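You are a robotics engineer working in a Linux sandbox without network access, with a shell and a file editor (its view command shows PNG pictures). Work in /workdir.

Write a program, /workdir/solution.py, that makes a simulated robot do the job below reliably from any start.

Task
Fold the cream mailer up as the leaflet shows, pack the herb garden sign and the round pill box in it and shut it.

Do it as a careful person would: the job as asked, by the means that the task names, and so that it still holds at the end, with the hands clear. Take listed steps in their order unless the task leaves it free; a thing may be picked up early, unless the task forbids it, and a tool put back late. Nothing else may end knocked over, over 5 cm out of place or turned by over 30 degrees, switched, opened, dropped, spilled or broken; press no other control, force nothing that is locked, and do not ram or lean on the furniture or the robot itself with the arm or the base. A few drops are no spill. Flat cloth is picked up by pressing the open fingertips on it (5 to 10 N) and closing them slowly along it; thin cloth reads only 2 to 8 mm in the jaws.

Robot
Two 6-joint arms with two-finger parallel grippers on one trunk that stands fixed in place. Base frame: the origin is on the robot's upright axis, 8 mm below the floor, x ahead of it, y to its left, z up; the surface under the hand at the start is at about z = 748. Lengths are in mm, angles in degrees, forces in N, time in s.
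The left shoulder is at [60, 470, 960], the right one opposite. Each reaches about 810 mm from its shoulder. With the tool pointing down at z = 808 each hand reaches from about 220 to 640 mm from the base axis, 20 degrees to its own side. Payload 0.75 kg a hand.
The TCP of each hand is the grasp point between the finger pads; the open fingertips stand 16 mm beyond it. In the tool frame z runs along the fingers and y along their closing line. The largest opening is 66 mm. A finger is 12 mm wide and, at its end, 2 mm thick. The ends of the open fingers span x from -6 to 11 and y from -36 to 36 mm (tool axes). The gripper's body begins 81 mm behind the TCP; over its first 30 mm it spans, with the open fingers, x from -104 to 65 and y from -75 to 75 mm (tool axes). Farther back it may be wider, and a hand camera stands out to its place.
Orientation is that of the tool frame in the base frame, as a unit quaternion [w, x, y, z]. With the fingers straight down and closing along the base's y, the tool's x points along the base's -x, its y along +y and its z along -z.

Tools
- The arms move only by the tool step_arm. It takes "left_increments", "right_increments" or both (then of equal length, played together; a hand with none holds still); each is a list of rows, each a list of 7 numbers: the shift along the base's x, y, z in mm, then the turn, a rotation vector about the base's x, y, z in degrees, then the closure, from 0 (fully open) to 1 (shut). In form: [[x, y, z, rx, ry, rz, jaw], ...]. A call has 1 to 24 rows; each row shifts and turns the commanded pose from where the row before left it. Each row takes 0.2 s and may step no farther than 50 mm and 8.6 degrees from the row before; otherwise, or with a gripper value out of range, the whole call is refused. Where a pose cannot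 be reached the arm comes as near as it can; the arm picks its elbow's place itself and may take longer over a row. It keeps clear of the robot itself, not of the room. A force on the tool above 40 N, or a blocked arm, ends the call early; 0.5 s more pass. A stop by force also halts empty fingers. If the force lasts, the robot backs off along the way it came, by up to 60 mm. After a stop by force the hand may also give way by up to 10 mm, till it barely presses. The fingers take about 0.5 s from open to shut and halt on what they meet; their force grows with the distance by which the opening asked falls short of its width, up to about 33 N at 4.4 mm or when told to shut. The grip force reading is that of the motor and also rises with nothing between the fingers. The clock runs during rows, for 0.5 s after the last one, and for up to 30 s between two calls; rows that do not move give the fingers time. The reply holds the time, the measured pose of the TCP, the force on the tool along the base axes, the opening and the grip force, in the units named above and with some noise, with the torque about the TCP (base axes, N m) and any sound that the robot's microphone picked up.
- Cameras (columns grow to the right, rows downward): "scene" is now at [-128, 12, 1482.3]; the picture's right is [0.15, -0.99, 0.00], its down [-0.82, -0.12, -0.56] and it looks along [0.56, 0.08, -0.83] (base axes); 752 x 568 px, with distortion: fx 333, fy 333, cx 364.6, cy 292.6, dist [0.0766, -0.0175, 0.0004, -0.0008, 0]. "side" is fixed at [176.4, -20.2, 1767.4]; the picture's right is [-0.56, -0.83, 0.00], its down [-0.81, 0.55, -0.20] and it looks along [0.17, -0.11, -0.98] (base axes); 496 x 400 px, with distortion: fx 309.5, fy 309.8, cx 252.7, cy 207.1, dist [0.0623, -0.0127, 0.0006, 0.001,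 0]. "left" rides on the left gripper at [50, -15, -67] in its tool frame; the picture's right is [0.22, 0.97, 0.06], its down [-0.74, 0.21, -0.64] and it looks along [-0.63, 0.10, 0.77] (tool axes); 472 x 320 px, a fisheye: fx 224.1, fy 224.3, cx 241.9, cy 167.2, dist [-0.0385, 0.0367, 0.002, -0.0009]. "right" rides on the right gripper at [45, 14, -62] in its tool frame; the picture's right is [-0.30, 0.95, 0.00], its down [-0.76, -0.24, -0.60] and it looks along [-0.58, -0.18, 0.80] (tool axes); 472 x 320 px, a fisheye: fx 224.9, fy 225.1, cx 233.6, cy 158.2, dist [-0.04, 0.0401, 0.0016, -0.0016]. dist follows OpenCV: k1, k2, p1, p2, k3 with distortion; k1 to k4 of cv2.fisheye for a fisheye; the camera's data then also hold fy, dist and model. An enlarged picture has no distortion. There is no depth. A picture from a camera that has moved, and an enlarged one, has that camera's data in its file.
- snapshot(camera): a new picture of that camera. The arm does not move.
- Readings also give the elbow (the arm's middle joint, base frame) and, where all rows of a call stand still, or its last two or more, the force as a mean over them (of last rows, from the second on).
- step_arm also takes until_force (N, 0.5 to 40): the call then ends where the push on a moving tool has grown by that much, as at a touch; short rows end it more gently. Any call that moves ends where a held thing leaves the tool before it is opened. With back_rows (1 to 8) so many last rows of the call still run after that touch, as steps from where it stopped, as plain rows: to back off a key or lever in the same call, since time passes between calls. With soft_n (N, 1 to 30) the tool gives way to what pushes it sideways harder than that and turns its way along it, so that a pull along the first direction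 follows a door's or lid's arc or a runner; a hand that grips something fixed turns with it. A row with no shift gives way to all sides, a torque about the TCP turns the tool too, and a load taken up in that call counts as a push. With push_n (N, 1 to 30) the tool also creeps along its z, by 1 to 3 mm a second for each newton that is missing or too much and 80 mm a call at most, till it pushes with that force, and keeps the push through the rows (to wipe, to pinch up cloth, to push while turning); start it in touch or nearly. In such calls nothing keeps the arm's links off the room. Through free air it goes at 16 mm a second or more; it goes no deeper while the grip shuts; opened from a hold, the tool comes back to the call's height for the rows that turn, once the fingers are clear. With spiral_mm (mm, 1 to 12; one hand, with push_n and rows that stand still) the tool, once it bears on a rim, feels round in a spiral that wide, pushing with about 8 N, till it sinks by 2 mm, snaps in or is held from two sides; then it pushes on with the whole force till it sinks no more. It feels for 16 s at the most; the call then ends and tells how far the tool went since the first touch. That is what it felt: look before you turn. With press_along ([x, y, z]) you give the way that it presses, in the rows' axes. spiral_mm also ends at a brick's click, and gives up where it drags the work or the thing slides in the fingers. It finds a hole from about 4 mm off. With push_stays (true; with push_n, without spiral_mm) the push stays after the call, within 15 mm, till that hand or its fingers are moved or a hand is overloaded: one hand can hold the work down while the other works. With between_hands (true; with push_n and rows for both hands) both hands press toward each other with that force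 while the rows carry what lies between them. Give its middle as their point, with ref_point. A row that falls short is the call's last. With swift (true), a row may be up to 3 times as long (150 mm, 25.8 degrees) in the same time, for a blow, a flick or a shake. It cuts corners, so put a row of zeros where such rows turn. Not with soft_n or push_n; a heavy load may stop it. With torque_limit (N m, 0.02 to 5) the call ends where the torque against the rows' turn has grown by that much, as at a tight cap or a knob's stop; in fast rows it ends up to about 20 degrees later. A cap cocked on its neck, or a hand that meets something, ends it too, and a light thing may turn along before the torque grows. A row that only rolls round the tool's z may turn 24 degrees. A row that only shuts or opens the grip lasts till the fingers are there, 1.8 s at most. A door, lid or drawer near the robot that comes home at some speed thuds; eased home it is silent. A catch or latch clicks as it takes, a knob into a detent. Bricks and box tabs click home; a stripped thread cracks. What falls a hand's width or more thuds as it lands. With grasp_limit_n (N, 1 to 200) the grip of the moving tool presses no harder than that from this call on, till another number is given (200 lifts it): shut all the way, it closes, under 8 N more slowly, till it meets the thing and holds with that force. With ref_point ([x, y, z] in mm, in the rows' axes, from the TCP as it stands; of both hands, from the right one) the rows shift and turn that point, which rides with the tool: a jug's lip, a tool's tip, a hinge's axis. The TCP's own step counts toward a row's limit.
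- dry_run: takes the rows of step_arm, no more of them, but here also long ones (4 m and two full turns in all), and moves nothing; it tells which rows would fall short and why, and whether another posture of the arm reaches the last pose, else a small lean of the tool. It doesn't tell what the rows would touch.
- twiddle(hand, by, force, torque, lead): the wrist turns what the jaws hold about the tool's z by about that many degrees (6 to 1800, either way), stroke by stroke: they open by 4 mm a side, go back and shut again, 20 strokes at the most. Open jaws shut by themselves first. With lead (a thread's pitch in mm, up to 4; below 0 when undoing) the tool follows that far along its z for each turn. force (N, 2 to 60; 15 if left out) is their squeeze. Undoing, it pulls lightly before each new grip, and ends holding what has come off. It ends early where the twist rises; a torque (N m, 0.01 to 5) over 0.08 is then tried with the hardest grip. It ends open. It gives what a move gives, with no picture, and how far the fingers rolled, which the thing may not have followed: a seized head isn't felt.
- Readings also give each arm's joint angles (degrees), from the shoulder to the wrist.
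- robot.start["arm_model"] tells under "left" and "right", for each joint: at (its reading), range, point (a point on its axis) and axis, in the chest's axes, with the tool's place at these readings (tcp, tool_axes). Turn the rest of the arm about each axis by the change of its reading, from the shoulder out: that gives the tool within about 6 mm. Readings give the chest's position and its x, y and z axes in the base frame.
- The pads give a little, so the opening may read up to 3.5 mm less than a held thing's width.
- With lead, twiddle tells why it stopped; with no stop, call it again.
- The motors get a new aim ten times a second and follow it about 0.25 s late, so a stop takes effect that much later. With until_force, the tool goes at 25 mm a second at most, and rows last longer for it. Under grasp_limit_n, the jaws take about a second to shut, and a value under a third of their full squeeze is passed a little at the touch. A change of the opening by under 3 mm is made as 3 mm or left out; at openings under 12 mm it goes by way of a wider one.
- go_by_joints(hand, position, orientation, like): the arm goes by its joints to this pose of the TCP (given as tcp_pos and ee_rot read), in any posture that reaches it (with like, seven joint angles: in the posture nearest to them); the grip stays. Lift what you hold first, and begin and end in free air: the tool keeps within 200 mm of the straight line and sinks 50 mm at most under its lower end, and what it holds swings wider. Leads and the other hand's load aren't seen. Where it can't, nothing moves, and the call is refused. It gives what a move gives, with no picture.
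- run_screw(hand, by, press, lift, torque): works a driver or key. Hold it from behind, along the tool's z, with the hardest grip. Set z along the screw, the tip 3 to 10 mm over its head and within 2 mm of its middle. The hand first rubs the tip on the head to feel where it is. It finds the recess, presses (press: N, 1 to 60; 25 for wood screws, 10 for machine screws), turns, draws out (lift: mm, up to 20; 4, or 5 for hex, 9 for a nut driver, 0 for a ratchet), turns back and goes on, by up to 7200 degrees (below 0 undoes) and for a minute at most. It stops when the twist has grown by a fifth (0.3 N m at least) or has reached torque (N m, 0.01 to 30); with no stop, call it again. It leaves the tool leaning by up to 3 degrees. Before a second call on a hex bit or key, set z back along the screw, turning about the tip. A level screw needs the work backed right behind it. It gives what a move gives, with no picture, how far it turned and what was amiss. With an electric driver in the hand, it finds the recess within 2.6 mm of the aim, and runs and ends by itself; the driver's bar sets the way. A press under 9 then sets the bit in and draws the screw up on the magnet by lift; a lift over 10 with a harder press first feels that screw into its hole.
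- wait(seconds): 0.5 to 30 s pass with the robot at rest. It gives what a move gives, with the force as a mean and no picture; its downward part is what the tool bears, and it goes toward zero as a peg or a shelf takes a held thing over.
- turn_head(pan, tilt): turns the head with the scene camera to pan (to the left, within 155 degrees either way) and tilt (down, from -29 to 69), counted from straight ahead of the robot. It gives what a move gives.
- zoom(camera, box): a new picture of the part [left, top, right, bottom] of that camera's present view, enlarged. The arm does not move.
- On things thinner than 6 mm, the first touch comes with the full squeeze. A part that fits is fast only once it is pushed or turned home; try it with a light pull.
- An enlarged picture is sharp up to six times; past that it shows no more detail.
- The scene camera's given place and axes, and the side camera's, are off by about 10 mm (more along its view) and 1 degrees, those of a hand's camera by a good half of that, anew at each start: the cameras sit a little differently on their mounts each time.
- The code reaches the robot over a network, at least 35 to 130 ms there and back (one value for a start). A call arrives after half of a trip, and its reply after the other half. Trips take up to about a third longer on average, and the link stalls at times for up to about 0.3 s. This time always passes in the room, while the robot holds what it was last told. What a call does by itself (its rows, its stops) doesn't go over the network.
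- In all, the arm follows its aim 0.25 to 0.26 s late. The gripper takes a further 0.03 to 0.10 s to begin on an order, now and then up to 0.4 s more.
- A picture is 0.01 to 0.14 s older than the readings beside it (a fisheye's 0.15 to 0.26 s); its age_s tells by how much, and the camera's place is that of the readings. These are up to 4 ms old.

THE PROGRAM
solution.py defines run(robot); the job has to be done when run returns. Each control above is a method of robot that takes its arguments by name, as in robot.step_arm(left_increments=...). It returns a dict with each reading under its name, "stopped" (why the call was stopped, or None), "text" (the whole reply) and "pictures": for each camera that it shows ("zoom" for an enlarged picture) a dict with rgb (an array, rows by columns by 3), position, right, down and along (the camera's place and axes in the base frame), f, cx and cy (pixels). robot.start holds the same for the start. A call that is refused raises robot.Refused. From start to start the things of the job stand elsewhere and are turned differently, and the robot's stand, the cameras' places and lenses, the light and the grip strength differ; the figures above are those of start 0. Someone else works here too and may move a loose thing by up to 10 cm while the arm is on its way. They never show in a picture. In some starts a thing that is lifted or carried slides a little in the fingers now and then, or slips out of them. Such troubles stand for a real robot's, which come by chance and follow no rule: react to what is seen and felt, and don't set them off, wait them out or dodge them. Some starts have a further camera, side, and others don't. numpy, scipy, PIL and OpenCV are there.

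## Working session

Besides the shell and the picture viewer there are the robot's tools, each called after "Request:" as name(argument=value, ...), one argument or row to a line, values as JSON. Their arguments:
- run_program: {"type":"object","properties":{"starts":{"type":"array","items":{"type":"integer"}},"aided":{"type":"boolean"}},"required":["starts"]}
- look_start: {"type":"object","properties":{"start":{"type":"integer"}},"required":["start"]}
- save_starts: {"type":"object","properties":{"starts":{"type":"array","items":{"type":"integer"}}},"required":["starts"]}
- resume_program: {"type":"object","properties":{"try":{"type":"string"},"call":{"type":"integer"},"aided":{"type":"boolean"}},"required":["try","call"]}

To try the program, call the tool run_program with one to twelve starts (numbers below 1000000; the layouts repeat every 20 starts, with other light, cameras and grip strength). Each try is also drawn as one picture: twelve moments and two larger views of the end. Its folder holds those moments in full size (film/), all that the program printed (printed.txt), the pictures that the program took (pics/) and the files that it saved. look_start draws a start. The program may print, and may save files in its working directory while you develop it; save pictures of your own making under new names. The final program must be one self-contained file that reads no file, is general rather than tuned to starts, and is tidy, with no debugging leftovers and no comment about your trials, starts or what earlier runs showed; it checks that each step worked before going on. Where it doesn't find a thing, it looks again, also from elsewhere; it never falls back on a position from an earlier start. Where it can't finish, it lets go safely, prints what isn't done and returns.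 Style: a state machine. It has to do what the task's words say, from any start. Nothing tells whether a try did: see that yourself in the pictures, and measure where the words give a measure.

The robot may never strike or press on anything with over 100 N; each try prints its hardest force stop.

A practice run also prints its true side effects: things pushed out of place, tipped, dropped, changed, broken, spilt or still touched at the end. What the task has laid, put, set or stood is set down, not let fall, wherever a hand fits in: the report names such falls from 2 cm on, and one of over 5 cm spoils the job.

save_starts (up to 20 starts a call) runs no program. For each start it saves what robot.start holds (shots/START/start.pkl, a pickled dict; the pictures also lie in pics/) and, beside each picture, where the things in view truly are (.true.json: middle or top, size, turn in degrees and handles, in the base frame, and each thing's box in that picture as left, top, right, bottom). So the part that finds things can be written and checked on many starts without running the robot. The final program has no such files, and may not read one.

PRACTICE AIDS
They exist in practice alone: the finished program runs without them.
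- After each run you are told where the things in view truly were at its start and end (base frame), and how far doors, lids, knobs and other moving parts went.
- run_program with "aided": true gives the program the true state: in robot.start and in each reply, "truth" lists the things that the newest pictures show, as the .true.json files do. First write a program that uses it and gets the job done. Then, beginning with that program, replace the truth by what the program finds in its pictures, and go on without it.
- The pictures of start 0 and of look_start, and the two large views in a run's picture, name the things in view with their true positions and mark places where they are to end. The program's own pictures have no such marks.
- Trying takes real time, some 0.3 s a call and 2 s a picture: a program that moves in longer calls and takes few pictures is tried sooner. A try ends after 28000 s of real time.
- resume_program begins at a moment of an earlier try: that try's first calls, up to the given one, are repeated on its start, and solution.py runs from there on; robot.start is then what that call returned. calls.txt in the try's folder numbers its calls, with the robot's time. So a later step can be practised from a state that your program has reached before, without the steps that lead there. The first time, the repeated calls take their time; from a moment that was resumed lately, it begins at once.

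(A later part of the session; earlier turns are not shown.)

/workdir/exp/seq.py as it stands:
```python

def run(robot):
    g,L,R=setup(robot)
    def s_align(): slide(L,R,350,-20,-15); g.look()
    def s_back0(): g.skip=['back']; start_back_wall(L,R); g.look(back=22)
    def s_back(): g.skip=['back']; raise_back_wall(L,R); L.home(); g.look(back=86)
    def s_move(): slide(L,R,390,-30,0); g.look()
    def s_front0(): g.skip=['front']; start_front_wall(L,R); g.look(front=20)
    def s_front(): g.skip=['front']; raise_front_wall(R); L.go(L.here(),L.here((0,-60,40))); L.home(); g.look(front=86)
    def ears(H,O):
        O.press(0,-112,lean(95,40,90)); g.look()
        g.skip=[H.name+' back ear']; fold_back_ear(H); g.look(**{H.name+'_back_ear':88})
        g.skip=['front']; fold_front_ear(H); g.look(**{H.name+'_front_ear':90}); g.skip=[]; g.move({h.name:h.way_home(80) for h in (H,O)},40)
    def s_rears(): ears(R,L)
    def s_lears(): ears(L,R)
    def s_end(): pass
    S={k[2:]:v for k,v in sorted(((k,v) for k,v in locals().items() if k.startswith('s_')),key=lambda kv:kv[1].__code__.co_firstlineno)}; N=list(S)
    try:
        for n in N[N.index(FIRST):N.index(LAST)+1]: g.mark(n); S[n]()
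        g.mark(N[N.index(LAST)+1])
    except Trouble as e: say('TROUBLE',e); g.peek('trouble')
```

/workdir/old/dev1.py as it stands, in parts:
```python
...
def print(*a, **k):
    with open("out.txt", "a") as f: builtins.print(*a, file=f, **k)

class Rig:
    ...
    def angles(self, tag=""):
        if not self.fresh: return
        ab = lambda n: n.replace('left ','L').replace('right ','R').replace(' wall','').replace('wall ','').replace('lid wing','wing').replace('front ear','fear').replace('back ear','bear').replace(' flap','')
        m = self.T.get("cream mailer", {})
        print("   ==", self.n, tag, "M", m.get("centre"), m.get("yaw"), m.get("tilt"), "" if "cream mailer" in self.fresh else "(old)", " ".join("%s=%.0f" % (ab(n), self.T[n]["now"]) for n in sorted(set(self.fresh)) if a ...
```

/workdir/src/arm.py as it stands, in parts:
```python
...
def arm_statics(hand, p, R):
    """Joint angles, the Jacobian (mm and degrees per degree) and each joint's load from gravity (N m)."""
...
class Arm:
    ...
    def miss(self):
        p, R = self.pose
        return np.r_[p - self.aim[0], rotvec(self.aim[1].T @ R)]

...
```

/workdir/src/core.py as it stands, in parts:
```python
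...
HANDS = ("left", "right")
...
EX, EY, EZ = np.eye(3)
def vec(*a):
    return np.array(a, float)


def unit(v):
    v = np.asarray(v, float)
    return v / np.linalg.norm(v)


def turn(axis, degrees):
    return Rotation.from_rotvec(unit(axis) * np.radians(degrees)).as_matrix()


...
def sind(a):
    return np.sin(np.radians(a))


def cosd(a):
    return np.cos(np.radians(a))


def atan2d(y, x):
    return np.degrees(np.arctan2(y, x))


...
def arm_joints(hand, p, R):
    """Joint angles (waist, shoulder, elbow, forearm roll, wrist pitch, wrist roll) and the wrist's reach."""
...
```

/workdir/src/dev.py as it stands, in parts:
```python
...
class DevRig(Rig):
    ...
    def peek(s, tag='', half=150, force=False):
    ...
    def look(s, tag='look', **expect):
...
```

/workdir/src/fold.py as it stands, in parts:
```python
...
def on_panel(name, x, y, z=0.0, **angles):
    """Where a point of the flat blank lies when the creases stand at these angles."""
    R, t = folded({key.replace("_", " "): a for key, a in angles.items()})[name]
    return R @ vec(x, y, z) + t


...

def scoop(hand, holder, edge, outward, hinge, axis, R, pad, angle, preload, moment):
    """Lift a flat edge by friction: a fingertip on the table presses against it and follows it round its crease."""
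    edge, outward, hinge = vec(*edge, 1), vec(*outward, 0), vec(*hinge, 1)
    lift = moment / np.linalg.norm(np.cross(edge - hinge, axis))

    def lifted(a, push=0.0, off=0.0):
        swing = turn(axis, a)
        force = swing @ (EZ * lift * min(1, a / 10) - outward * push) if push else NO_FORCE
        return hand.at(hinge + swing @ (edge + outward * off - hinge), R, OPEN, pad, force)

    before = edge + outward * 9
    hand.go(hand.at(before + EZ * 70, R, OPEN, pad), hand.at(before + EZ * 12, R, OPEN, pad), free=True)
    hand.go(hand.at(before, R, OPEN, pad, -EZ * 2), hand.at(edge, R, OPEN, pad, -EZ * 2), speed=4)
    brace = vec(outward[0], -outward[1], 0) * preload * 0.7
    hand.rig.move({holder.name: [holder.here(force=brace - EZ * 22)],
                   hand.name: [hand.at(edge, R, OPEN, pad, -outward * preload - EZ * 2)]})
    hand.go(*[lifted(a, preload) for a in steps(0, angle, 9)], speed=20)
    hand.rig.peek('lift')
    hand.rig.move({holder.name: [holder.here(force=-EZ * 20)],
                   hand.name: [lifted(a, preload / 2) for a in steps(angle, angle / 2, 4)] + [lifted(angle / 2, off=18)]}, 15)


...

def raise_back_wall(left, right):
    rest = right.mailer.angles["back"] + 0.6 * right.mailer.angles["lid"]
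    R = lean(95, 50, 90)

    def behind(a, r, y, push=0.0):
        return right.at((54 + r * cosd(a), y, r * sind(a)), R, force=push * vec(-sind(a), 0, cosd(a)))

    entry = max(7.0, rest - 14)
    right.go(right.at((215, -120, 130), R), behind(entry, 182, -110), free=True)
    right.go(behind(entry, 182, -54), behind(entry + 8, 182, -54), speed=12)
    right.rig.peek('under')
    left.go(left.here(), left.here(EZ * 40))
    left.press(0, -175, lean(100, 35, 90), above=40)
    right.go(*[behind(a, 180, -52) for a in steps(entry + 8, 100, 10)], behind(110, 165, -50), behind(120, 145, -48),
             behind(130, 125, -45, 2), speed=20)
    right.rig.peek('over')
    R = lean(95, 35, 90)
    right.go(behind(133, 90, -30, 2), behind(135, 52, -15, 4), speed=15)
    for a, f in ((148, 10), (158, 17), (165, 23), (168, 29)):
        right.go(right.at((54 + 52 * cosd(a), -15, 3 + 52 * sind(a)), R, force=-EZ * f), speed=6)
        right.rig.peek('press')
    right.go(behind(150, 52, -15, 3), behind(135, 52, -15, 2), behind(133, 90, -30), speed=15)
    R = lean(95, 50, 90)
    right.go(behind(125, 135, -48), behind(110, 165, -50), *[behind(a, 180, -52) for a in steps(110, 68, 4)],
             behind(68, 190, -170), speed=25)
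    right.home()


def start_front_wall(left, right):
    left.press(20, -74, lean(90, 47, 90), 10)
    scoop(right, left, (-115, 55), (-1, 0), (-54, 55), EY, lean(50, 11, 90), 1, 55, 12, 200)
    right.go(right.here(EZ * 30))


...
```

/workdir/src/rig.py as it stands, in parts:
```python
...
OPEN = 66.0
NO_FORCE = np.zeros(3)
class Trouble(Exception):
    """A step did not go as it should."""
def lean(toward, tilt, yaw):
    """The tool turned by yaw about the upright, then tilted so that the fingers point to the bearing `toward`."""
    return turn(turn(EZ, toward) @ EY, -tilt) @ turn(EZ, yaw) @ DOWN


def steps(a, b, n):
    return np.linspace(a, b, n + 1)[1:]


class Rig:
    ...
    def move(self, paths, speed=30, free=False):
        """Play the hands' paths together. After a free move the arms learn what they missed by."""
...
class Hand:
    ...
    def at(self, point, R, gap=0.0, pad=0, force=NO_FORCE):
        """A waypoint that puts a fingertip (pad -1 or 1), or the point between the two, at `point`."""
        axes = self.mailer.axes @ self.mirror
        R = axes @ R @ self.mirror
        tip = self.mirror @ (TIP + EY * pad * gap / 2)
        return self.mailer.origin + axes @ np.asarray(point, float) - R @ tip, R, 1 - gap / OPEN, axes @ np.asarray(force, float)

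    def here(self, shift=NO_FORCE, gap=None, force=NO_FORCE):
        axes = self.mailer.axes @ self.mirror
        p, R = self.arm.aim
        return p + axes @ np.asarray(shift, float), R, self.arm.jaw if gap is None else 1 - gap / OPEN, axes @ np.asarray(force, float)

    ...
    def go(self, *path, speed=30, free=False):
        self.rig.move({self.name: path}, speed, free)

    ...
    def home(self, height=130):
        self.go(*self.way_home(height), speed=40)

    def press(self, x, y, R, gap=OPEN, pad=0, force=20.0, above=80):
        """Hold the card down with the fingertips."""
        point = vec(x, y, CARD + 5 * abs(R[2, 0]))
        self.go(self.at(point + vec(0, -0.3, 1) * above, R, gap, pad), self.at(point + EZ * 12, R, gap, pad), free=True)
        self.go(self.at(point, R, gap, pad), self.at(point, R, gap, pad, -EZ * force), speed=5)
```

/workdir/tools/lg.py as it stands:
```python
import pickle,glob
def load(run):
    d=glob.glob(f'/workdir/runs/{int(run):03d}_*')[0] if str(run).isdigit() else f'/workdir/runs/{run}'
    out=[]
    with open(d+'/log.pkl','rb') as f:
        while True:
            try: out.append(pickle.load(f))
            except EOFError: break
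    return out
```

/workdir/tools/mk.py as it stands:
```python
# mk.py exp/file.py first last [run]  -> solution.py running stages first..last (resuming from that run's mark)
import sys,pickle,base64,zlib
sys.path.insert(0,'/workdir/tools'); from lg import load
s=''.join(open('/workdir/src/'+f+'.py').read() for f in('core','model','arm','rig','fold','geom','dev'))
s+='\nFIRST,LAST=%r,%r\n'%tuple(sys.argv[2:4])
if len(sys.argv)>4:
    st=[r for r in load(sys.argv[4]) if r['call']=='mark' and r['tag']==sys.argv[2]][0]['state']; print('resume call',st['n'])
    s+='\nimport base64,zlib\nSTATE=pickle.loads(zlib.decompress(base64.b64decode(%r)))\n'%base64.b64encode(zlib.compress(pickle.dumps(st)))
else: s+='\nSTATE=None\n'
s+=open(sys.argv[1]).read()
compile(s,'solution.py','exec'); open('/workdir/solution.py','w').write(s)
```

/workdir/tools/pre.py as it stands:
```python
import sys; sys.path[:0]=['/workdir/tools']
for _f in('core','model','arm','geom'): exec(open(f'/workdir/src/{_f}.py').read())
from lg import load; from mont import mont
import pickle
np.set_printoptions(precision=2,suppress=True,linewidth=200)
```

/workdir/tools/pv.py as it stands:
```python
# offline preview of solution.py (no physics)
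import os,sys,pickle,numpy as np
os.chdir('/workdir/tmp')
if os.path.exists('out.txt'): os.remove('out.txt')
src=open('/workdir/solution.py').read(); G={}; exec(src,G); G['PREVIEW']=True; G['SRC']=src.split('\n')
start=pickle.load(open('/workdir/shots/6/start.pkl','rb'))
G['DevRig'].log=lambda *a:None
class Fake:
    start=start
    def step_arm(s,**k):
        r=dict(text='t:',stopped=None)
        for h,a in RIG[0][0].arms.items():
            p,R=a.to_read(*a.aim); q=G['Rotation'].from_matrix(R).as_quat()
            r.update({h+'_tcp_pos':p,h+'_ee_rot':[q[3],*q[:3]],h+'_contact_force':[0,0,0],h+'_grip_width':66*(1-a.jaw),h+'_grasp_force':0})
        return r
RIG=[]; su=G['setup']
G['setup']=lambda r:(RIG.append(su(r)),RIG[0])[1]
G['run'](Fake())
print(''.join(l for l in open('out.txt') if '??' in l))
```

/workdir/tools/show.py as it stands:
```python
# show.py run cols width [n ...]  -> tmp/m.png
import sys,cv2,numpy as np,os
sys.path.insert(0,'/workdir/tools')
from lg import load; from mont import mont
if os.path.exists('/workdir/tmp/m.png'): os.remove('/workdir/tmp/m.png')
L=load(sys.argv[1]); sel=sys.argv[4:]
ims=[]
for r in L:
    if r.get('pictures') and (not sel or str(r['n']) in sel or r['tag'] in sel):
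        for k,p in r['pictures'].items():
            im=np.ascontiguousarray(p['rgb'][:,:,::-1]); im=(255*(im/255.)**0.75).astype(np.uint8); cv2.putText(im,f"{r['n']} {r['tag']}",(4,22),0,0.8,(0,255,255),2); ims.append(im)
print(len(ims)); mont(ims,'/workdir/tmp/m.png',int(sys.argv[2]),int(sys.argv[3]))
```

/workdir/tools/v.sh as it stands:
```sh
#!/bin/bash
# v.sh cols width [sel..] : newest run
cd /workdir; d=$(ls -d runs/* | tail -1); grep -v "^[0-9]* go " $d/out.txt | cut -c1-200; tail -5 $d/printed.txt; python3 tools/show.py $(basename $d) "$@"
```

View /workdir/tmp/m.png

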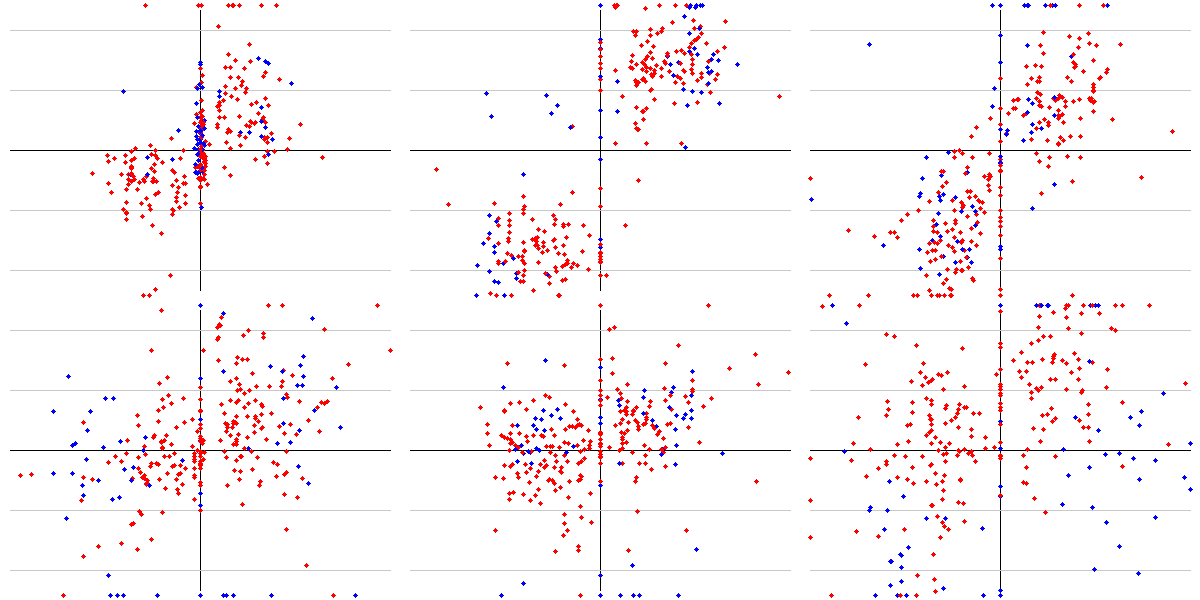

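```bash
cd /workdir && cat > tmp/jm2.py <<'E'
exec(open('/workdir/tools/pre.py').read())
import glob,os
D=[]
for d in sorted(glob.glob('/workdir/runs/*')):
    try: L=load(os.path.basename(d))
    except Exception as e: continue
    for r in L:
        if r.get('call')!='step_arm' or 'state' not in r: continue
        if r.get('stopped'): break
        for h in HANDS:
            k=h+'_increments'
            if k not in r['args'] or h not in r['state']: continue
            a=r['state'][h]
            if 'command' not in a or 'lead' not in a: continue
            qc,_=arm_joints(h,*a['command']); q,J,ld=arm_statics(h,*a['read'])
            tau=np.degrees(J[:3].T@np.array(r[h+'_contact_force']))/1000+J[3:].T@np.array(r[h+'_wrist_torque'])
            D.append(dict(run=os.path.basename(d),n=r['n'],h=h,e=(qc-q+180)%360-180,ld=ld,tau=tau,lead=a['lead'],q=q,push=a.get('push',np.zeros(3)),bias=a['bias'],ja=r[h+'_joint angles']))
pickle.dump(D,open('/workdir/tmp/jm.pkl','wb'))
for d in D:
    if d['run'][:3]=='032' and d['h']=='right': print(d['n'],d['e'],d['tau'],d['lead'].round(0),np.round(np.linalg.norm(d['push'])),d['bias'][:3].round(1))
S=[d for d in D if d['run'][:3] in('032',)]
for j in range(6):
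    A=np.array([[d['tau'][j],d['ld'][j],1] for d in S]); y=np.array([d['e'][j] for d in S])
    x=np.linalg.lstsq(A,y,rcond=None)[0]; print(j,x,np.std(A@x-y).round(3),np.std(y).round(2))
print(S[3]['q'],S[3]['ja'])
E
python3 tmp/jm2.py
```

```text
1 [-0.36 -0.2  -1.07  0.5   0.47 -0.73] [ 0.52 -0.27  0.75 -0.12  0.55 -0.01] [-1.  1. -1.  1.  1. -1.] 0.0 [0. 0. 0.]
2 [-0.05 -0.48 -0.03  0.24 -0.15  0.71] [ 0.17 -0.68 -0.7   0.23  0.03  0.01] [-1.  1.  1.  1. -1. -1.] 0.0 [0. 0. 0.]
3 [ 0.15  0.14 -0.58 -0.06 -0.41  0.43] [-0.28 -4.    0.25 -0.03  1.38  0.03] [-1.  1. -1.  1. -1. -1.] 5.0 [-0.1 -0.9 -0.3]
4 [ 0.41 -1.02  0.49 -0.12  0.06  0.37] [-0.76 -1.16 -1.67  0.29 -0.12 -0.02] [ 1. -1.  1.  1. -1. -1.] 5.0 [-0.1 -0.9 -0.3]
5 [-0.69 -0.95 -0.53 -0.15  0.76  0.05] [ 0.15  0.02 -0.5   0.15 -0.31 -0.02] [-1. -1. -0. -1.  1.  1.] 0.0 [-0.1 -0.9 -0.3]
9 [-0.25 -0.55 -0.26  0.19  0.03  0.  ] [ 0.15 -0.68 -0.49  0.1  -0.13  0.07] [-1.  1.  1.  1. -1. -1.] 0.0 [-0.1 -0.9 -0.3]
10 [ 0.84 -2.03  0.55  0.54 -0.03  0.44] [-0.96 -2.09 -2.61 -0.3  -1.5  -0.07] [ 1. -1.  1.  1. -1.  1.] 2.0 [-0.2 -0.1 -0.1]
11 [ 2.65 -1.47 -0.17  1.72  0.56  0.28] [-3.31 -0.11 -0.47 -1.33 -0.51 -0.05] [ 1. -1.  1.  1. -1.  1.] 7.0 [-0.2 -0.1 -0.1]
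12 [ 2.39 -2.15  0.82  1.27 -0.29  0.51] [-3.25 -1.36 -2.14 -1.31 -1.27 -0.02] [ 1. -1.  1.  0.  1.  1.] 7.0 [-0.2 -0.1 -0.1]
14 [-0.05 -0.25 -1.99  0.11  0.71  0.25] [0.49 0.19 1.4  0.13 1.27 0.04] [-1.  1. -1. -1.  1. -1.] 0.0 [-0.2 -0.1 -0.1]
15 [-0.12 -0.7  -0.36  0.31  0.06  0.05] [ 0.03 -0.1  -0.67  0.11 -0.32 -0.01] [-1. -1.  1.  1. -1. -1.] 0.0 [-0.2 -0.1 -0.1]
17 [-0.23 -0.5  -1.    0.66 -0.2  -0.14] [ 0.7   0.07  1.17 -0.3   0.88  0.02] [-1.  1. -1.  1. -1. -1.] 0.0 [-0.2 -0.1 -0.1]
18 [ 1.03 -2.58 -0.29  0.2   0.36  0.94] [-1.83  1.59  0.31 -0.34 -0.85 -0.02] [ 1. -1.  1. -1.  1.  1.] 0.0 [-0.8 -0.2 -0.1]
23 [ 0.43 -0.55  0.22  0.79 -0.07 -0.09] [-0.39 -0.46 -0.5   0.11 -0.05  0.01] [ 1.  1.  1.  1. -1. -1.] 0.0 [-0.8 -0.2 -0.1]
24 [ 0.15 -0.32 -0.38 -1.02  0.29  1.24] [-0.14  0.1  -0.13  0.02 -0.1  -0.  ] [ 1.  1.  1.  1. -1. -1.] 2.0 [-0.8 -0.2 -0.1]
26 [-0.39 -0.27 -1.56 -0.39  0.51  0.61] [ 0.23 -0.46  0.8  -0.11  0.47 -0.01] [-1.  1. -1.  1.  1. -1.] 4.0 [-0.8 -0.2 -0.1]
27 [-0.13 -0.42 -0.12 -0.02 -0.01  0.5 ] [-0.01 -0.48 -0.22  0.01  0.04 -0.03] [ 1.  1.  1.  1. -1. -1.] 10.0 [-0.8 -0.2 -0.1]
29 [ 0.36  0.22 -0.12 -0.82  0.24  1.14] [-1.3  -6.48 -2.5   0.36  0.11  0.05] [ 1.  1.  1.  1. -1. -1.] 17.0 [-0.8 -0.2 -0.1]
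31 [ 0.72  1.65  0.2  -0.8  -0.31  0.94] [ -0.83 -10.71  -2.18   0.39   1.25   0.08] [ 1.  1.  1.  1. -1. -1.] 23.0 [-0.8 -0.2 -0.1]
0 [-0.71  0.   -0.07] 0.265 0.75
1 [-0.25 -0.14 -0.1 ] 0.614 1.14
2 [-0.32 -0.08 -0.32] 0.387 0.68
3 [-1.07 -0.62 -0.08] 0.384 0.72
4 [-0.25  0.56  0.12] 0.396 0.46
5 [-0.64 29.25  0.08] 0.47 0.52
[  32.84   32.97  110.47   62.8    38.9  -108.19] [32.9, 33.1, 0.0, 110.4, 62.7, 38.9, -108.2]
```

```bash
cd /workdir && cat > tmp/jm3.py <<'E'
exec(open('/workdir/tools/pre.py').read())
import glob,os
out=[];free=[]
for d in sorted(glob.glob('/workdir/runs/*'))[8:]:
    try: L=load(os.path.basename(d))
    except Exception as e: continue
    L=[r for r in L if 'left_tcp_pos' in r and 'state' in r]
    for r0,r,n in zip(L,L[1:],L[2:]):
        if r.get('call')!='step_arm': continue
        for h in HANDS:
            k=h+'_increments'
            if k in r['args'] and k not in n['args']:
                inc=np.array(r['args'][k][-1][:3]); dp=np.array(n[h+'_tcp_pos'])-r[h+'_tcp_pos']
                if np.linalg.norm(inc)>1: out.append((np.linalg.norm(inc),np.linalg.norm(dp),dp@unit(inc)))
            if k in r['args'] and h in r['state'] and 'bias' in r['state'][h]:
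                db=(r['state'][h]['bias']-r0['state'][h]['bias'])/0.7
                if abs(db).sum()>0: free.append((np.linalg.norm(r['args'][k][-1][:3]),*db))
o=np.array(out)
for a,b in((1,5),(5,10),(10,20),(20,50)):
    m=(o[:,0]>a)&(o[:,0]<=b); print(a,b,m.sum(),np.median(o[m,1]),np.percentile(o[m,1],90),np.median(o[m,2]))
f=np.array(free); print(len(f),np.sqrt((f**2).mean(0)),np.percentile(np.linalg.norm(f[:,1:4],axis=1),[50,80,95]))
E
python3 tmp/jm3.py
```

```text
1 5 6 0.19318516525782858 1.0692891063624979 0.09485775430371822
5 10 11 0.10000000000000142 0.4123105625617736 0.0
10 20 12 0.3837761866947863 1.0316776072270353 0.2676412672698725
20 50 1 2.012461179749808 2.012461179749808 1.8920266972909172
51 [18.11  1.7   1.57  2.12  0.28  0.26  0.32] [2.17 3.25 5.05]
```

```bash
cd /workdir && python3 - <<'E'
s=open('src/fold.py').read()
a=s.index('def scoop'); b=s.index('def raise_back_wall')
s=s[:a]+'''def scoop(hand, holder, edge, outward, hinge, axis, R, gap, pad, rest, top, preload, moment):
    """Lift an edge by friction: a fingertip presses against it and follows it round its crease."""
    edge, outward, hinge = vec(*edge, 1), vec(*outward, 0), vec(*hinge, 1)
    lift = moment / np.linalg.norm(np.cross(edge - hinge, axis))
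    overlap = min(8, (turn(axis, rest) @ (edge - hinge))[2])

    def share(a):
        return np.interp(a, (25, 60, 85), (1, 0.35, 0))

    def lifted(a, push=True, off=0.0, rise=0.0, force=NO_FORCE):
        swing = turn(axis, a)
        if push:
            force = force + swing @ (EZ * lift * np.clip((a - rest) / 10, 0, 1) - outward * preload * share(a))
        drop = np.interp(a, (35, 75), (overlap, 9))
        return hand.at(hinge + swing @ (edge - hinge) + outward * off + EZ * (rise - drop), R, gap, pad, force)

    def braced(a):
        return holder.here(force=vec(outward[0], -outward[1], 0) * 0.7 * max(lift, preload * share(a)) - EZ * 22)

    down = -EZ * 2 if overlap < 8 else NO_FORCE
    hand.go(lifted(rest, False, 12, 70), lifted(rest, False, 12, 12), free=True)
    hand.go(lifted(rest, False, 10, force=down), lifted(rest, False, force=down), speed=4)
    hand.rig.move({holder.name: [braced(rest)], hand.name: [lifted(rest, force=down)]})
    hand.rig.move({holder.name: [braced(a) for a in steps(rest, top, 14)],
                   hand.name: [lifted(a) for a in steps(rest, top, 14)]}, 20)
    hand.rig.peek('lift')
    hand.rig.move({holder.name: [holder.here(force=-EZ * 20)],
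                   hand.name: [lifted(a, False) for a in steps(top, top / 2.5, 4)] + [lifted(top / 2.5, False, 18)]}, 20)


def start_back_wall(left, right):
    left.press(-15, 20, lean(90, 42, 90))
    scoop(right, left, (204, -103), (0.94, -0.34), (54, -103), -EY, lean(160, 6, 70), OPEN, -1,
          right.mailer.angles["back"], 80, 7, 240)
    right.home()


'''+s[b:]
s=s.replace('''lean(50, 11, 90), 1, 55, 12, 200)''','''lean(50, 11, 90), OPEN, 1,
          right.mailer.angles["front"], 85, 12, 200)''')
open('src/fold.py','w').write(s)
E
python3 tools/mk.py exp/seq.py back0 front 32 && python3 tools/pv.py
```

```text
resume call 6
   ?? start_front_wall left.press(20, -74, lean(90, 47, 90), 10) | 9 l:left wing(3,rail,8)
   ?? scoop hand.rig.move({holder.name: [braced(a) for a in st | 14 hands(7,d405/rail,13)
   ?? scoop hand.rig.move({holder.name: [holder.here(force=-EZ | 5 hands(7,d405/rail,0)
   ?? raise_front_wall right.go(under(a, 50, 22, f), speed=6) | 2 hands(11,rail/d405,1)
   ?? raise_front_wall right.go(under(a, 50, 22, f), speed=6) | 2 hands(9,rail/d405,1)
   ?? raise_front_wall right.go(*[under(a, 50, 22) for a in steps(160, 60 | 18 hands(11,rail/d405,0)
```

Request:
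resume_program(
  try="runs/032_start6",
  call=6,
  aided=true,
)

```text
start 6: the program ran to its end; ended at 55 s after 28 calls; force stops 1, the hardest at 44 N; side effects: om left inner is still touched; picture: runs/033_start6/film.png
truly, at the start (base frame, mm): cream mailer middle [364.0, 24.0, 747.0], turned -91.0 degrees; herb garden sign middle [541.0, -395.0, 753.0], turned -17.0 degrees; cream mailer inside top [368.0, 24.0, 748.0], turned -91.0 degrees; round pill box middle [308.0, 338.0, 753.0], turned 50.0 degrees; cream mailer left wall top middle [366.0, 177.0, 747.0], turned to 0.0 degrees (shut 90.0, open 0.0); cream mailer left outer wall middle [366.0, 143.0, 747.0], turned to -0.0 degrees (shut 90.0, open 0.0); cream mailer left inner wall middle [367.0, 210.0, 747.0], turned to 0.0 degrees (shut 90.0, open 0.0); cream mailer left back ear middle [449.0, 131.0, 747.0], turned to 0.0 degrees (shut 90.0, open 0.0); cream mailer left front ear middle [283.0, 134.0, 747.0], turned to -0.0 degrees (shut 90.0, open 0.0); cream mailer left lid wing middle [533.0, 121.0, 747.0], turned to 0.0 degrees (shut 90.0, open 0.0); cream mailer back wall middle [449.0, 23.0, 747.0], turned to -0.0 degrees (shut 90.0, open 0.0); cream mailer front wall middle [280.0, 25.0, 747.0], turned to 0.0 degrees (shut 90.0, open 0.0); cream mailer lid middle [532.0, 21.0, 747.0], turned to -0.0 degrees (shut 90.0, open 0.0); cream mailer right front ear middle [279.0, -84.0, 747.0], turned to -0.0 degrees (shut 90.0, open 0.0); cream mailer right outer wall middle [362.0, -95.0, 747.0], turned to -0.0 degrees (shut 90.0, open 0.0); cream mailer right wall top middle [362.0, -129.0, 747.0], turned to 0.0 degrees (shut 90.0, open 0.0)
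truly, at the end (base frame, mm): cream mailer middle [354.0, -15.0, 747.0], turned -102.0 degrees; herb garden sign middle [541.0, -395.0, 753.0], turned -17.0 degrees; cream mailer inside top [358.0, -16.0, 748.0], turned -102.0 degrees; round pill box middle [308.0, 338.0, 753.0], turned 50.0 degrees; cream mailer left inner wall middle [392.0, 167.0, 747.0], turned to 0.2 degrees (shut 90.0, open 0.0); cream mailer left wall top middle [385.0, 135.0, 747.0], turned to -0.2 degrees (shut 90.0, open 0.0); cream mailer left outer wall middle [378.0, 101.0, 747.0], turned to 0.0 degrees (shut 90.0, open 0.0); cream mailer right outer wall middle [330.0, -132.0, 747.0], turned to 0.0 degrees (shut 90.0, open 0.0); cream mailer front wall middle [271.0, 2.0, 747.0], turned to 0.0 degrees (shut 90.0, open 0.0); cream mailer back wall middle [437.0, -32.0, 750.0], turned to 7.3 degrees (shut 90.0, open 0.0); cream mailer left back ear middle [457.0, 74.0, 750.0], turned to 0.0 degrees (shut 90.0, open 0.0); cream mailer right front ear middle [250.0, -105.0, 747.0], turned to 0.0 degrees (shut 90.0, open 0.0); cream mailer right back ear middle [413.0, -138.0, 750.0], turned to 0.0 degrees (shut 90.0, open 0.0); cream mailer left front ear middle [295.0, 108.0, 747.0], turned to 0.0 degrees (shut 90.0, open 0.0); cream mailer right wall top middle [323.0, -165.0, 747.0], turned to -0.1 degrees (shut 90.0, open 0.0); cream mailer right inner wall middle [316.0, -197.0, 747.0], turned to 0.1 degrees (shut 90.0, open 0.0)
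truly, parts that move: cream mailer left wall top turns from 90 (shut) to 0 (open) degrees: 0 at the start, -0.3 to 0 on the way, -0.2 at the end; cream mailer left outer wall turns from 90 (shut) to 0 (open) degrees: -0 at the start, -0 to -0 on the way, 0 at the end; cream mailer left inner wall turns from 90 (shut) to 0 (open) degrees: 0 at the start, 0 to 0.3 on the way, 0.2 at the end; cream mailer left back ear turns from 90 (shut) to 0 (open) degrees: 0 at the start, 0 to 0 on the way, 0 at the end; cream mailer left front ear turns from 90 (shut) to 0 (open) degrees: -0 at the start, -0 to -0 on the way, 0 at the end; cream mailer left lid wing turns from 90 (shut) to 0 (open) degrees: 0 at the start, 0 to 0 on the way, 0 at the end; cream mailer back wall turns from 90 (shut) to 0 (open) degrees: -0 at the start, -0 to 7.5 on the way, 7.3 at the end; cream mailer front wall turns from 90 (shut) to 0 (open) degrees: 0 at the start, 0 to 0 on the way, 0 at the end
```

```bash
cd /workdir; tools/v.sh 6 320
```

```text
# 6 t=10 back0
    10 r miss [ 9.  -4.   1.7] F [7.6 2.7 0.6] w 66.0
    12 r miss [-5.2  4.2 -2.3] F [ 3.9  4.  -0.1] w 66.0
   == 13 lift M [353.0, -16.0, 747.0] -12.0   back=8 lid=-2 w 65.5 66.0
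   == 16 look M [353.0, -16.0, 747.0] -12.0    w 65.5 66.0
# 16 t=30 back
   == 19 under M [354.0, -15.0, 747.0] -11.0    w 65.5 0.0
    24 r miss [-6.6 -0.1 -2. ] F [ 1.2 -0.1  1.1] w 0.0
   == 25 over M [354.0, -15.0, 747.0] -12.0    w 65.0 0.0
    26 r miss [-14.    0.3  -6.2] F [-2.4 -2.3  2. ] w 0.0
    27 r miss [ -6.7  -5.7 -14.1] F [1.  1.4 0.9] w 0.0
   == 28 press M [354.0, -15.0, 747.0] -12.0    w 65.0 0.0
    29 r miss [ -4.1  -9.9 -16.4] F [-1.  -5.  14.3] w 0.0
   == 30 press M [354.0, -15.0, 747.0] -12.0    w 65.0 0.0
    31 r miss [ -1.8 -10.1 -10.6] F [ -5.1 -13.5  29.5] w 0.0
   == 32 press M [354.0, -15.0, 747.0] -12.0    w 65.1 0.0
   !! 33 ['stops so far: 1, the hardest at 44 N', 'stopped in row 2 (right hand): the force on the tool passed its limit at 44 N (the readings are from after the stop); the commande']
TROUBLE stopped in row 2 (right hand): the force on the tool passed its limit at 44 N (the readings are from after the stop); the commanded pose is now the measured one
   == 34 trouble M [354.0, -15.0, 747.0] -12.0    w 65.4 0.0
8
```

```bash
cd /workdir && cat > tools/tr.py <<'E'
# tr.py RUN [from to]: tip positions in the mailer frame per call
exec(open('/workdir/tools/pre.py').read())
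np.set_printoptions(precision=1)
a,b=(int(x) for x in sys.argv[2:4]) if len(sys.argv)>2 else (0,9999)
for r in load(sys.argv[1]):
    if r['call']!='step_arm' or not a<=r['n']<=b: continue
    m=r['state']['mailer']; M=turn(EZ,m['yaw'])
    for h in HANDS:
        if h+'_increments' not in r['args']: continue
        A=Arm.__new__(Arm); A.__dict__.update(r['state'][h]); p,R=A.pose
        print(r['n'],h[0],'tip',(p+R@vec(3.5,0,16)-m['origin'])@M,'miss',A.miss()[:3]@M,'push',A.push@M,'F',A.force@M,'w',A.width,'reach %.0f'%arm_joints(h,p,R)[1])
E
python3 tools/tr.py 33 9 14; python3 tools/tr.py 32 9 14; python3 tools/show.py 033_start6 2 750 13 16
```

```text
9 r tip [185.  -94.4  17.1] miss [0.5 1.4 0.7] push [0. 0. 0.] F [-0.3  0.   1. ] w 66.0 reach 570
10 r tip [182.4 -95.7   6.1] miss [ 9.  -4.   1.7] push [ 0.  0. -2.] F [6.9 4.2 0.6] w 66.0 reach 565
11 l tip [-14.6 -22.4   6.8] miss [ 0.3 -2.3  0.6] push [  4.6  -1.7 -22. ] F [-7.1  4.1 23.6] w 65.5 reach 478
11 r tip [171.7 -89.3   6.5] miss [-1.6  2.5  2.1] push [-6.6  2.4 -2. ] F [ 9.  -0.2  0. ] w 66.0 reach 565
12 l tip [-14.6 -22.6   6.9] miss [ 0.4 -2.5  0.7] push [  1.1  -0.4 -22. ] F [-3.2  3.6 22.8] w 65.5 reach 478
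12 r tip [ 43.9 -87.6 140.9] miss [-5.2  4.2 -2.3] push [-1.7  0.2 -0.2] F [ 3.   4.7 -0.1] w 66.0 reach 508
14 l tip [-14.6 -22.6   7. ] miss [ 0.4 -2.4  0.7] push [  0.   0. -20.] F [-2.5  3.4 22.7] w 65.5 reach 478
14 r tip [ 166.6 -100.3   82.6] miss [-0.7 -2.4 -1.3] push [0. 0. 0.] F [-4.1 -4.1 -0.5] w 66.0 reach 559
9 r tip [181.2 -93.9  16.8] miss [-0.4  1.   0.3] push [0. 0. 0.] F [0.3 0.9 1. ] w 66.0 reach 568
10 r tip [181.1 -94.3   6.5] miss [ 7.8 -2.6  2.1] push [ 0.  0. -2.] F [6.6 4.3 1.1] w 66.0 reach 566
11 l tip [-15.1 -21.8   6.6] miss [-0.1 -1.7  0.4] push [  4.6  -1.7 -22. ] F [-7.2  4.1 22.8] w 66.0 reach 478
11 r tip [172.2 -88.9   6.3] miss [-1.1  2.9  1.9] push [-6.6  2.4 -2. ] F [ 5.4 -3.  -0.6] w 66.0 reach 565
12 r tip [118.6 -90.2 117.2] miss [-0.9  1.7 -2.2] push [-5.5  2.4 -4. ] F [8.6 0.8 1.6] w 66.0 reach 544
14 l tip [-15.3 -21.8   6.8] miss [-0.2 -1.6  0.5] push [  0.   0. -20.] F [-0.9  1.4 20.8] w 66.0 reach 477
14 r tip [ 175.3 -100.5   73.6] miss [ 0.8 -2.6 -1.4] push [0. 0. 0.] F [-5.  -3.9  1.1] w 66.0 reach 564
2
```

View /workdir/tmp/m.png

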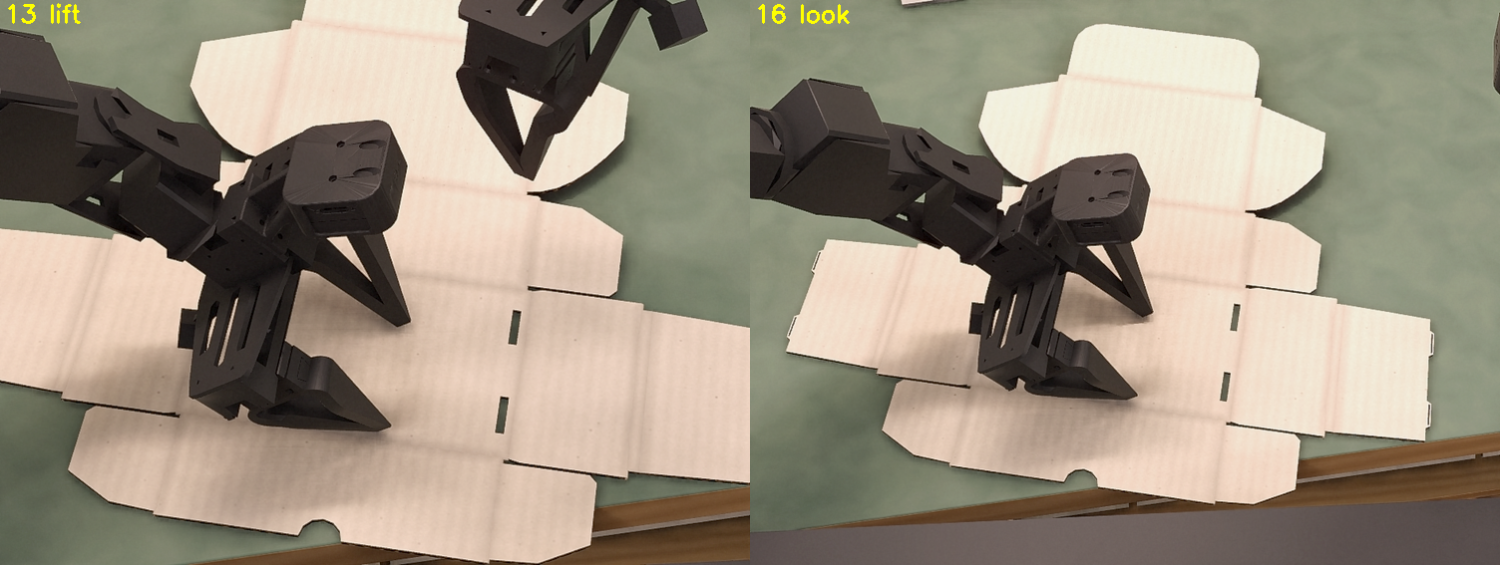

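```bash
cd /workdir && python3 - <<'E'
s=open('src/fold.py').read()
a=s.index('def scoop'); b=s.index('def start_front_wall')
s=s[:a]+'''def scoop(hand, holder, edge, outward, hinge, axis, R, pad, rest, top, preload, moment):
    """Lift a flat edge by friction: a fingertip on the table presses against it and follows it round its crease."""
    edge, outward, hinge = vec(*edge, 1), vec(*outward, 0), vec(*hinge, 1)
    lift = moment / np.linalg.norm(np.cross(edge - hinge, axis))

    def lifted(a, push=0.0, off=0.0):
        swing = turn(axis, a)
        force = swing @ (EZ * lift * min(1, a / 10) - outward * push) if push else NO_FORCE
        return hand.at(hinge + swing @ (edge + outward * off - hinge), R, OPEN, pad, force)

    before = edge + outward * 9
    hand.go(hand.at(before + EZ * 70, R, OPEN, pad), hand.at(before + EZ * 12, R, OPEN, pad), free=True)
    hand.go(hand.at(before, R, OPEN, pad, -EZ * 2), hand.at(edge, R, OPEN, pad, -EZ * 2), speed=4)
    brace = vec(outward[0], -outward[1], 0) * preload * 0.7
    hand.rig.move({holder.name: [holder.here(force=brace - EZ * 22)],
                   hand.name: [hand.at(edge, R, OPEN, pad, -outward * preload - EZ * 2)] * 2})
    hand.go(*[lifted(a, preload) for a in steps(0, top, 9)], speed=20)
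    hand.rig.peek('lift')
    hand.rig.move({holder.name: [holder.here(force=-EZ * 20)],
                   hand.name: [lifted(a, preload / 2) for a in steps(top, top / 2, 4)] + [lifted(top / 2, off=18)]}, 15)


def hold_for_lid(left):
    left.press(-28, 22, lean(90, 42, 90))


def start_back_wall(left, right):
    scoop(right, left, (204, -103), (0.94, -0.34), (54, -103), -EY, lean(160, 6, 70), -1, 0, 52, 7, 240)
    right.home()


def behind_lid(right, a, r, y, push=0.0, tilt=50):
    return right.at((54 + r * cosd(a), y, r * sind(a)), lean(95, tilt, 90), force=push * vec(-sind(a), 0, cosd(a)))


def lift_lid(right, top):
    """Go under the tuck flap's corner and carry it round the back wall's crease."""
    corner = on_panel("tuck", 236, -72, **right.mailer.angles)
    rest = atan2d(corner[2], corner[0] - 54)
    entry = max(2.0, rest - 10)
    tilt = np.interp(entry, (2, 10), (44, 50))
    right.go(right.at((200, -190, 130), lean(95, tilt, 90)), behind_lid(right, entry + 4, 184, -150, tilt=tilt),
             behind_lid(right, entry + 2, 184, -95, tilt=tilt), free=True)
    right.go(behind_lid(right, entry, 184, -84, tilt=tilt), behind_lid(right, entry, 184, -64, tilt=tilt),
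             behind_lid(right, entry + 6, 182, -50), speed=8)
    right.rig.peek('under')
    right.go(*[behind_lid(right, a, 180, -50) for a in steps(entry + 6, top, 10)], speed=20)


def leave_lid(right, top, rest):
    right.go(*[behind_lid(right, a, 180, -52) for a in steps(top, rest - 12, 5)], behind_lid(right, rest - 12, 190, -170), speed=25)
    right.home()


def raise_back_wall(left, right):
    lift_lid(right, 98)
    right.rig.peek('up')
    leave_lid(right, 98, 42)


def set_back_wall(left, right):
    left.go(left.here(), left.here((-10, -30, 40)))
    left.press(0, -175, lean(100, 35, 90), above=40)
    lift_lid(right, 100)
    over = [behind_lid(right, 110, 165, -50), behind_lid(right, 120, 145, -48), behind_lid(right, 130, 125, -45, 2)]
    right.go(*over, speed=20)
    right.rig.peek('over')
    right.go(behind_lid(right, 133, 90, -30, 2, 35), behind_lid(right, 135, 52, -15, 4, 35), speed=15)
    for a, f in ((148, 10), (158, 17), (165, 22), (168, 26)):
        right.go(right.at((54 + 52 * cosd(a), -15, 3 + 52 * sind(a)), lean(95, 35, 90), force=-EZ * f), speed=6)
        right.rig.peek('press')
    right.go(behind_lid(right, 150, 52, -15, 3, 35), behind_lid(right, 135, 52, -15, 2, 35),
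             behind_lid(right, 133, 90, -30, 0, 35), *over[::-1], speed=18)
    leave_lid(right, 110, 78)


'''+s[b:]
s=s.replace('''lean(50, 11, 90), OPEN, 1,
          right.mailer.angles["front"], 85, 12, 200)''','''lean(50, 11, 90), 1, 0, 55, 12, 200)''')
open('src/fold.py','w').write(s)
s=open('exp/seq.py').read()
a=s.index('    def s_back0'); b=s.index('    def s_move')
s=s[:a]+'''    def need(n,a):
        if g.mailer.angles[n]<a: raise Trouble(n)
    def s_back0(): g.skip=['back']; hold_for_lid(L); start_back_wall(L,R); g.look(back=8); need('back',3)
    def s_back1(): g.skip=['back']; raise_back_wall(L,R); g.look(back=42); need('back',30)
    def s_back(): g.skip=['back']; set_back_wall(L,R); L.home(); g.look(back=86); need('back',65)
'''+s[b:]
s=s.replace("g.look(front=20)","g.look(front=20); need('front',6)")
open('exp/seq.py','w').write(s)
E
python3 tools/mk.py exp/seq.py back0 front 32 && python3 tools/pv.py | head -5
```

```text
resume call 6
   ?? start_front_wall left.press(20, -74, lean(90, 47, 90), 10) | 9 l:left wing(3,rail,8)
   ?? scoop hand.go(*[lifted(a, preload) for a in steps(0, top | 9 hands(7,d405/rail,8)
   ?? scoop hand.rig.move({holder.name: [holder.here(force=-EZ | 7 hands(9,d405/rail,0)
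   ?? raise_front_wall right.go(under(a, 50, 22, f), speed=6) | 2 hands(11,rail/d405,1)
   ?? raise_front_wall right.go(under(a, 50, 22, f), speed=6) | 2 hands(9,rail/d405,1)
```

Request:
resume_program(
  try="runs/032_start6",
  call=6,
  aided=true,
)

```text
start 6: the program ran to its end; ended at 108 s after 58 calls; force stops 0; side effects: om is still touched; picture: runs/034_start6/film.png
truly, at the start (base frame, mm): cream mailer middle [364.0, 24.0, 747.0], turned -91.0 degrees; herb garden sign middle [541.0, -395.0, 753.0], turned -17.0 degrees; cream mailer inside top [368.0, 24.0, 748.0], turned -91.0 degrees; round pill box middle [308.0, 338.0, 753.0], turned 50.0 degrees; cream mailer left wall top middle [366.0, 177.0, 747.0], turned to 0.0 degrees (shut 90.0, open 0.0); cream mailer left outer wall middle [366.0, 143.0, 747.0], turned to -0.0 degrees (shut 90.0, open 0.0); cream mailer left inner wall middle [367.0, 210.0, 747.0], turned to 0.0 degrees (shut 90.0, open 0.0); cream mailer left back ear middle [449.0, 131.0, 747.0], turned to 0.0 degrees (shut 90.0, open 0.0); cream mailer left front ear middle [283.0, 134.0, 747.0], turned to -0.0 degrees (shut 90.0, open 0.0); cream mailer left lid wing middle [533.0, 121.0, 747.0], turned to 0.0 degrees (shut 90.0, open 0.0); cream mailer back wall middle [449.0, 23.0, 747.0], turned to -0.0 degrees (shut 90.0, open 0.0); cream mailer front wall middle [280.0, 25.0, 747.0], turned to 0.0 degrees (shut 90.0, open 0.0); cream mailer lid middle [532.0, 21.0, 747.0], turned to -0.0 degrees (shut 90.0, open 0.0); cream mailer right front ear middle [279.0, -84.0, 747.0], turned to -0.0 degrees (shut 90.0, open 0.0); cream mailer right outer wall middle [362.0, -95.0, 747.0], turned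 to -0.0 degrees (shut 90.0, open 0.0); cream mailer right wall top middle [362.0, -129.0, 747.0], turned to 0.0 degrees (shut 90.0, open 0.0)
truly, at the end (base frame, mm): cream mailer middle [390.0, -27.0, 747.0], turned -93.0 degrees; herb garden sign middle [541.0, -395.0, 753.0], turned -17.0 degrees; cream mailer inside top [394.0, -27.0, 748.0], turned -93.0 degrees; round pill box middle [308.0, 338.0, 753.0], turned 50.0 degrees; cream mailer left outer wall middle [395.0, 92.0, 747.0], turned to 0.0 degrees (shut 90.0, open 0.0); cream mailer left back ear middle [457.0, 78.0, 775.0], turned to -9.2 degrees (shut 90.0, open 0.0); cream mailer left wall top middle [397.0, 125.0, 747.0], turned to 0.0 degrees (shut 90.0, open 0.0); cream mailer back wall middle [449.0, -30.0, 777.0], turned to 80.6 degrees (shut 90.0, open 0.0); cream mailer left front ear middle [312.0, 85.0, 748.0], turned to 1.3 degrees (shut 90.0, open 0.0); cream mailer front wall middle [306.0, -23.0, 747.0], turned to 0.7 degrees (shut 90.0, open 0.0); cream mailer left inner wall middle [398.0, 159.0, 747.0], turned to 0.4 degrees (shut 90.0, open 0.0); cream mailer left lid wing middle [463.0, 69.0, 859.0], turned to 1.5 degrees (shut 90.0, open 0.0); cream mailer lid middle [459.0, -30.0, 859.0], turned to 3.7 degrees (shut 90.0, open 0.0); cream mailer right front ear middle [302.0, -132.0, 747.0], turned to 0.1 degrees (shut 90.0, open 0.0); cream mailer right back ear middle [447.0, -138.0, 775.0], turned to -9.2 degrees (shut 90.0, open 0.0); cream mailer tuck flap middle [466.0, -31.0, 938.0], turned to 1.2 degrees (shut 90.0, open 0.0)
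truly, parts that move: cream mailer left wall top turns from 90 (shut) to 0 (open) degrees: 0 at the start, -0.4 to 0.9 on the way, 0 at the end; cream mailer left outer wall turns from 90 (shut) to 0 (open) degrees: -0 at the start, -0.3 to 2.7 on the way, 0 at the end; cream mailer left inner wall turns from 90 (shut) to 0 (open) degrees: 0 at the start, 0 to 0.8 on the way, 0.4 at the end; cream mailer left back ear turns from 90 (shut) to 0 (open) degrees: 0 at the start, -23.3 to 0 on the way, -9.2 at the end; cream mailer left front ear turns from 90 (shut) to 0 (open) degrees: -0 at the start, -0 to 2.3 on the way, 1.3 at the end; cream mailer left lid wing turns from 90 (shut) to 0 (open) degrees: 0 at the start, 0 to 2 on the way, 1.5 at the end; cream mailer back wall turns from 90 (shut) to 0 (open) degrees: -0 at the start, -0 to 147.4 on the way, 80.6 at the end; cream mailer front wall turns from 90 (shut) to 0 (open) degrees: 0 at the start, 0 to 0.7 on the way, 0.7 at the end
```

```bash
cd /workdir; tools/v.sh 7 280
```

```text
# 6 t=10 back0
    10 r miss [ 6.4 -2.5  1.9] F [ 6.3  1.7 -1.1] w 66.0
    12 r miss [-19.6  14.7  -5.5] F [ 5.5  4.6 -0.8] w 66.0
   == 13 lift M [353.0, -16.0, 747.0] -12.0   back=4 w 65.7 66.0
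   == 16 look M [353.0, -16.0, 747.0] -12.0    w 65.8 66.0
# 16 t=29 back1
    18 r miss [ 8.  -9.9 -3.5] F [ 5.7 -2.6 -3. ] w 0.0
   == 19 under M [354.0, -14.0, 747.0] -10.0   back=8 w 65.8 0.0
    20 r miss [16.  -7.5 -1.2] F [ 8.7  1.1 -1.6] w 0.0
   == 21 up M [357.0, -11.0, 747.0] -7.0   back=84 lid=17 tuck=4 w 65.7 0.0
   == 24 look M [357.0, -11.0, 747.0] -7.0   back=36 lid=4 w 65.5 0.0
# 24 t=46 back
    29 r miss [ 5.5 -4.6 -0.2] F [ 5.4  1.7 -1.7] w 0.0
   == 30 under M [357.0, -11.0, 751.0] -7.0 3  Louter=3 Lfear=2 back=38 w 64.3 0.0
    31 r miss [ 7.1 -3.8 -1.1] F [ 3.9  1.4 -0.2] w 0.0
   == 33 over M [357.0, -11.0, 747.0] -7.0   Louter=2 back=127 lid=10 w 64.3 0.0
    35 r miss [15.2 -4.5  1.5] F [7.2 2.3 9.8] w 0.0
   == 36 press M [357.0, -11.0, 747.0] -7.0   Lbear=-6 back=140 lid=5 Rbear=-6 w 64.3 0.0
    37 r miss [22.1 -6.5  5.2] F [ 7.7  2.1 16.9] w 0.0
   == 38 press M [357.0, -11.0, 747.0] -7.0   Lbear=-12 back=143 Rbear=-12 w 64.3 0.0
    39 r miss [24.5 -6.4  8.5] F [ 7.6  0.  24.2] w 0.0
   == 40 press M [357.0, -11.0, 747.0] -7.0   Lbear=-18 back=145 Rbear=-18 w 64.5 0.0
    41 r miss [25.7 -6.6  9.9] F [ 7.1 -2.7 29.3] w 0.0
   == 42 press M [357.0, -11.0, 747.0] -7.0   Lbear=-23 back=147 Rbear=-23 w 64.6 0.0
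   == 47 look M [351.0, -10.0, 747.0] -9.0   Lbear=-9 back=83 Rbear=-9 w 65.7 0.0
# 47 t=82 move
    51 r miss [-5.4  3.7  1.1] F [-7.6 -0.5 10.8] w 0.0
   == 53 look M [386.0, -25.0, 747.0] -1.0    w 0.0 0.0
# 53 t=91 front0
    57 r miss [-7.6 -0.4 -0.3] F [-5.4 -8.1  6.1] w 66.0
    58 l miss [-16.5 -13.3   0.3] F [-0.1  2.8 27.1] w 9.8
    59 r miss [ 27.6 -18.9 -14.4] F [-3.7 -1.2 -1.4] w 66.0
   == 60 lift M [390.0, -27.0, 747.0] -3.0   back=81 w 9.8 66.0
   == 63 look M [390.0, -27.0, 747.0] -3.0    w 9.8 66.0
TROUBLE front
   == 64 trouble M [390.0, -27.0, 747.0] -3.0    w 9.8 66.0
16
```

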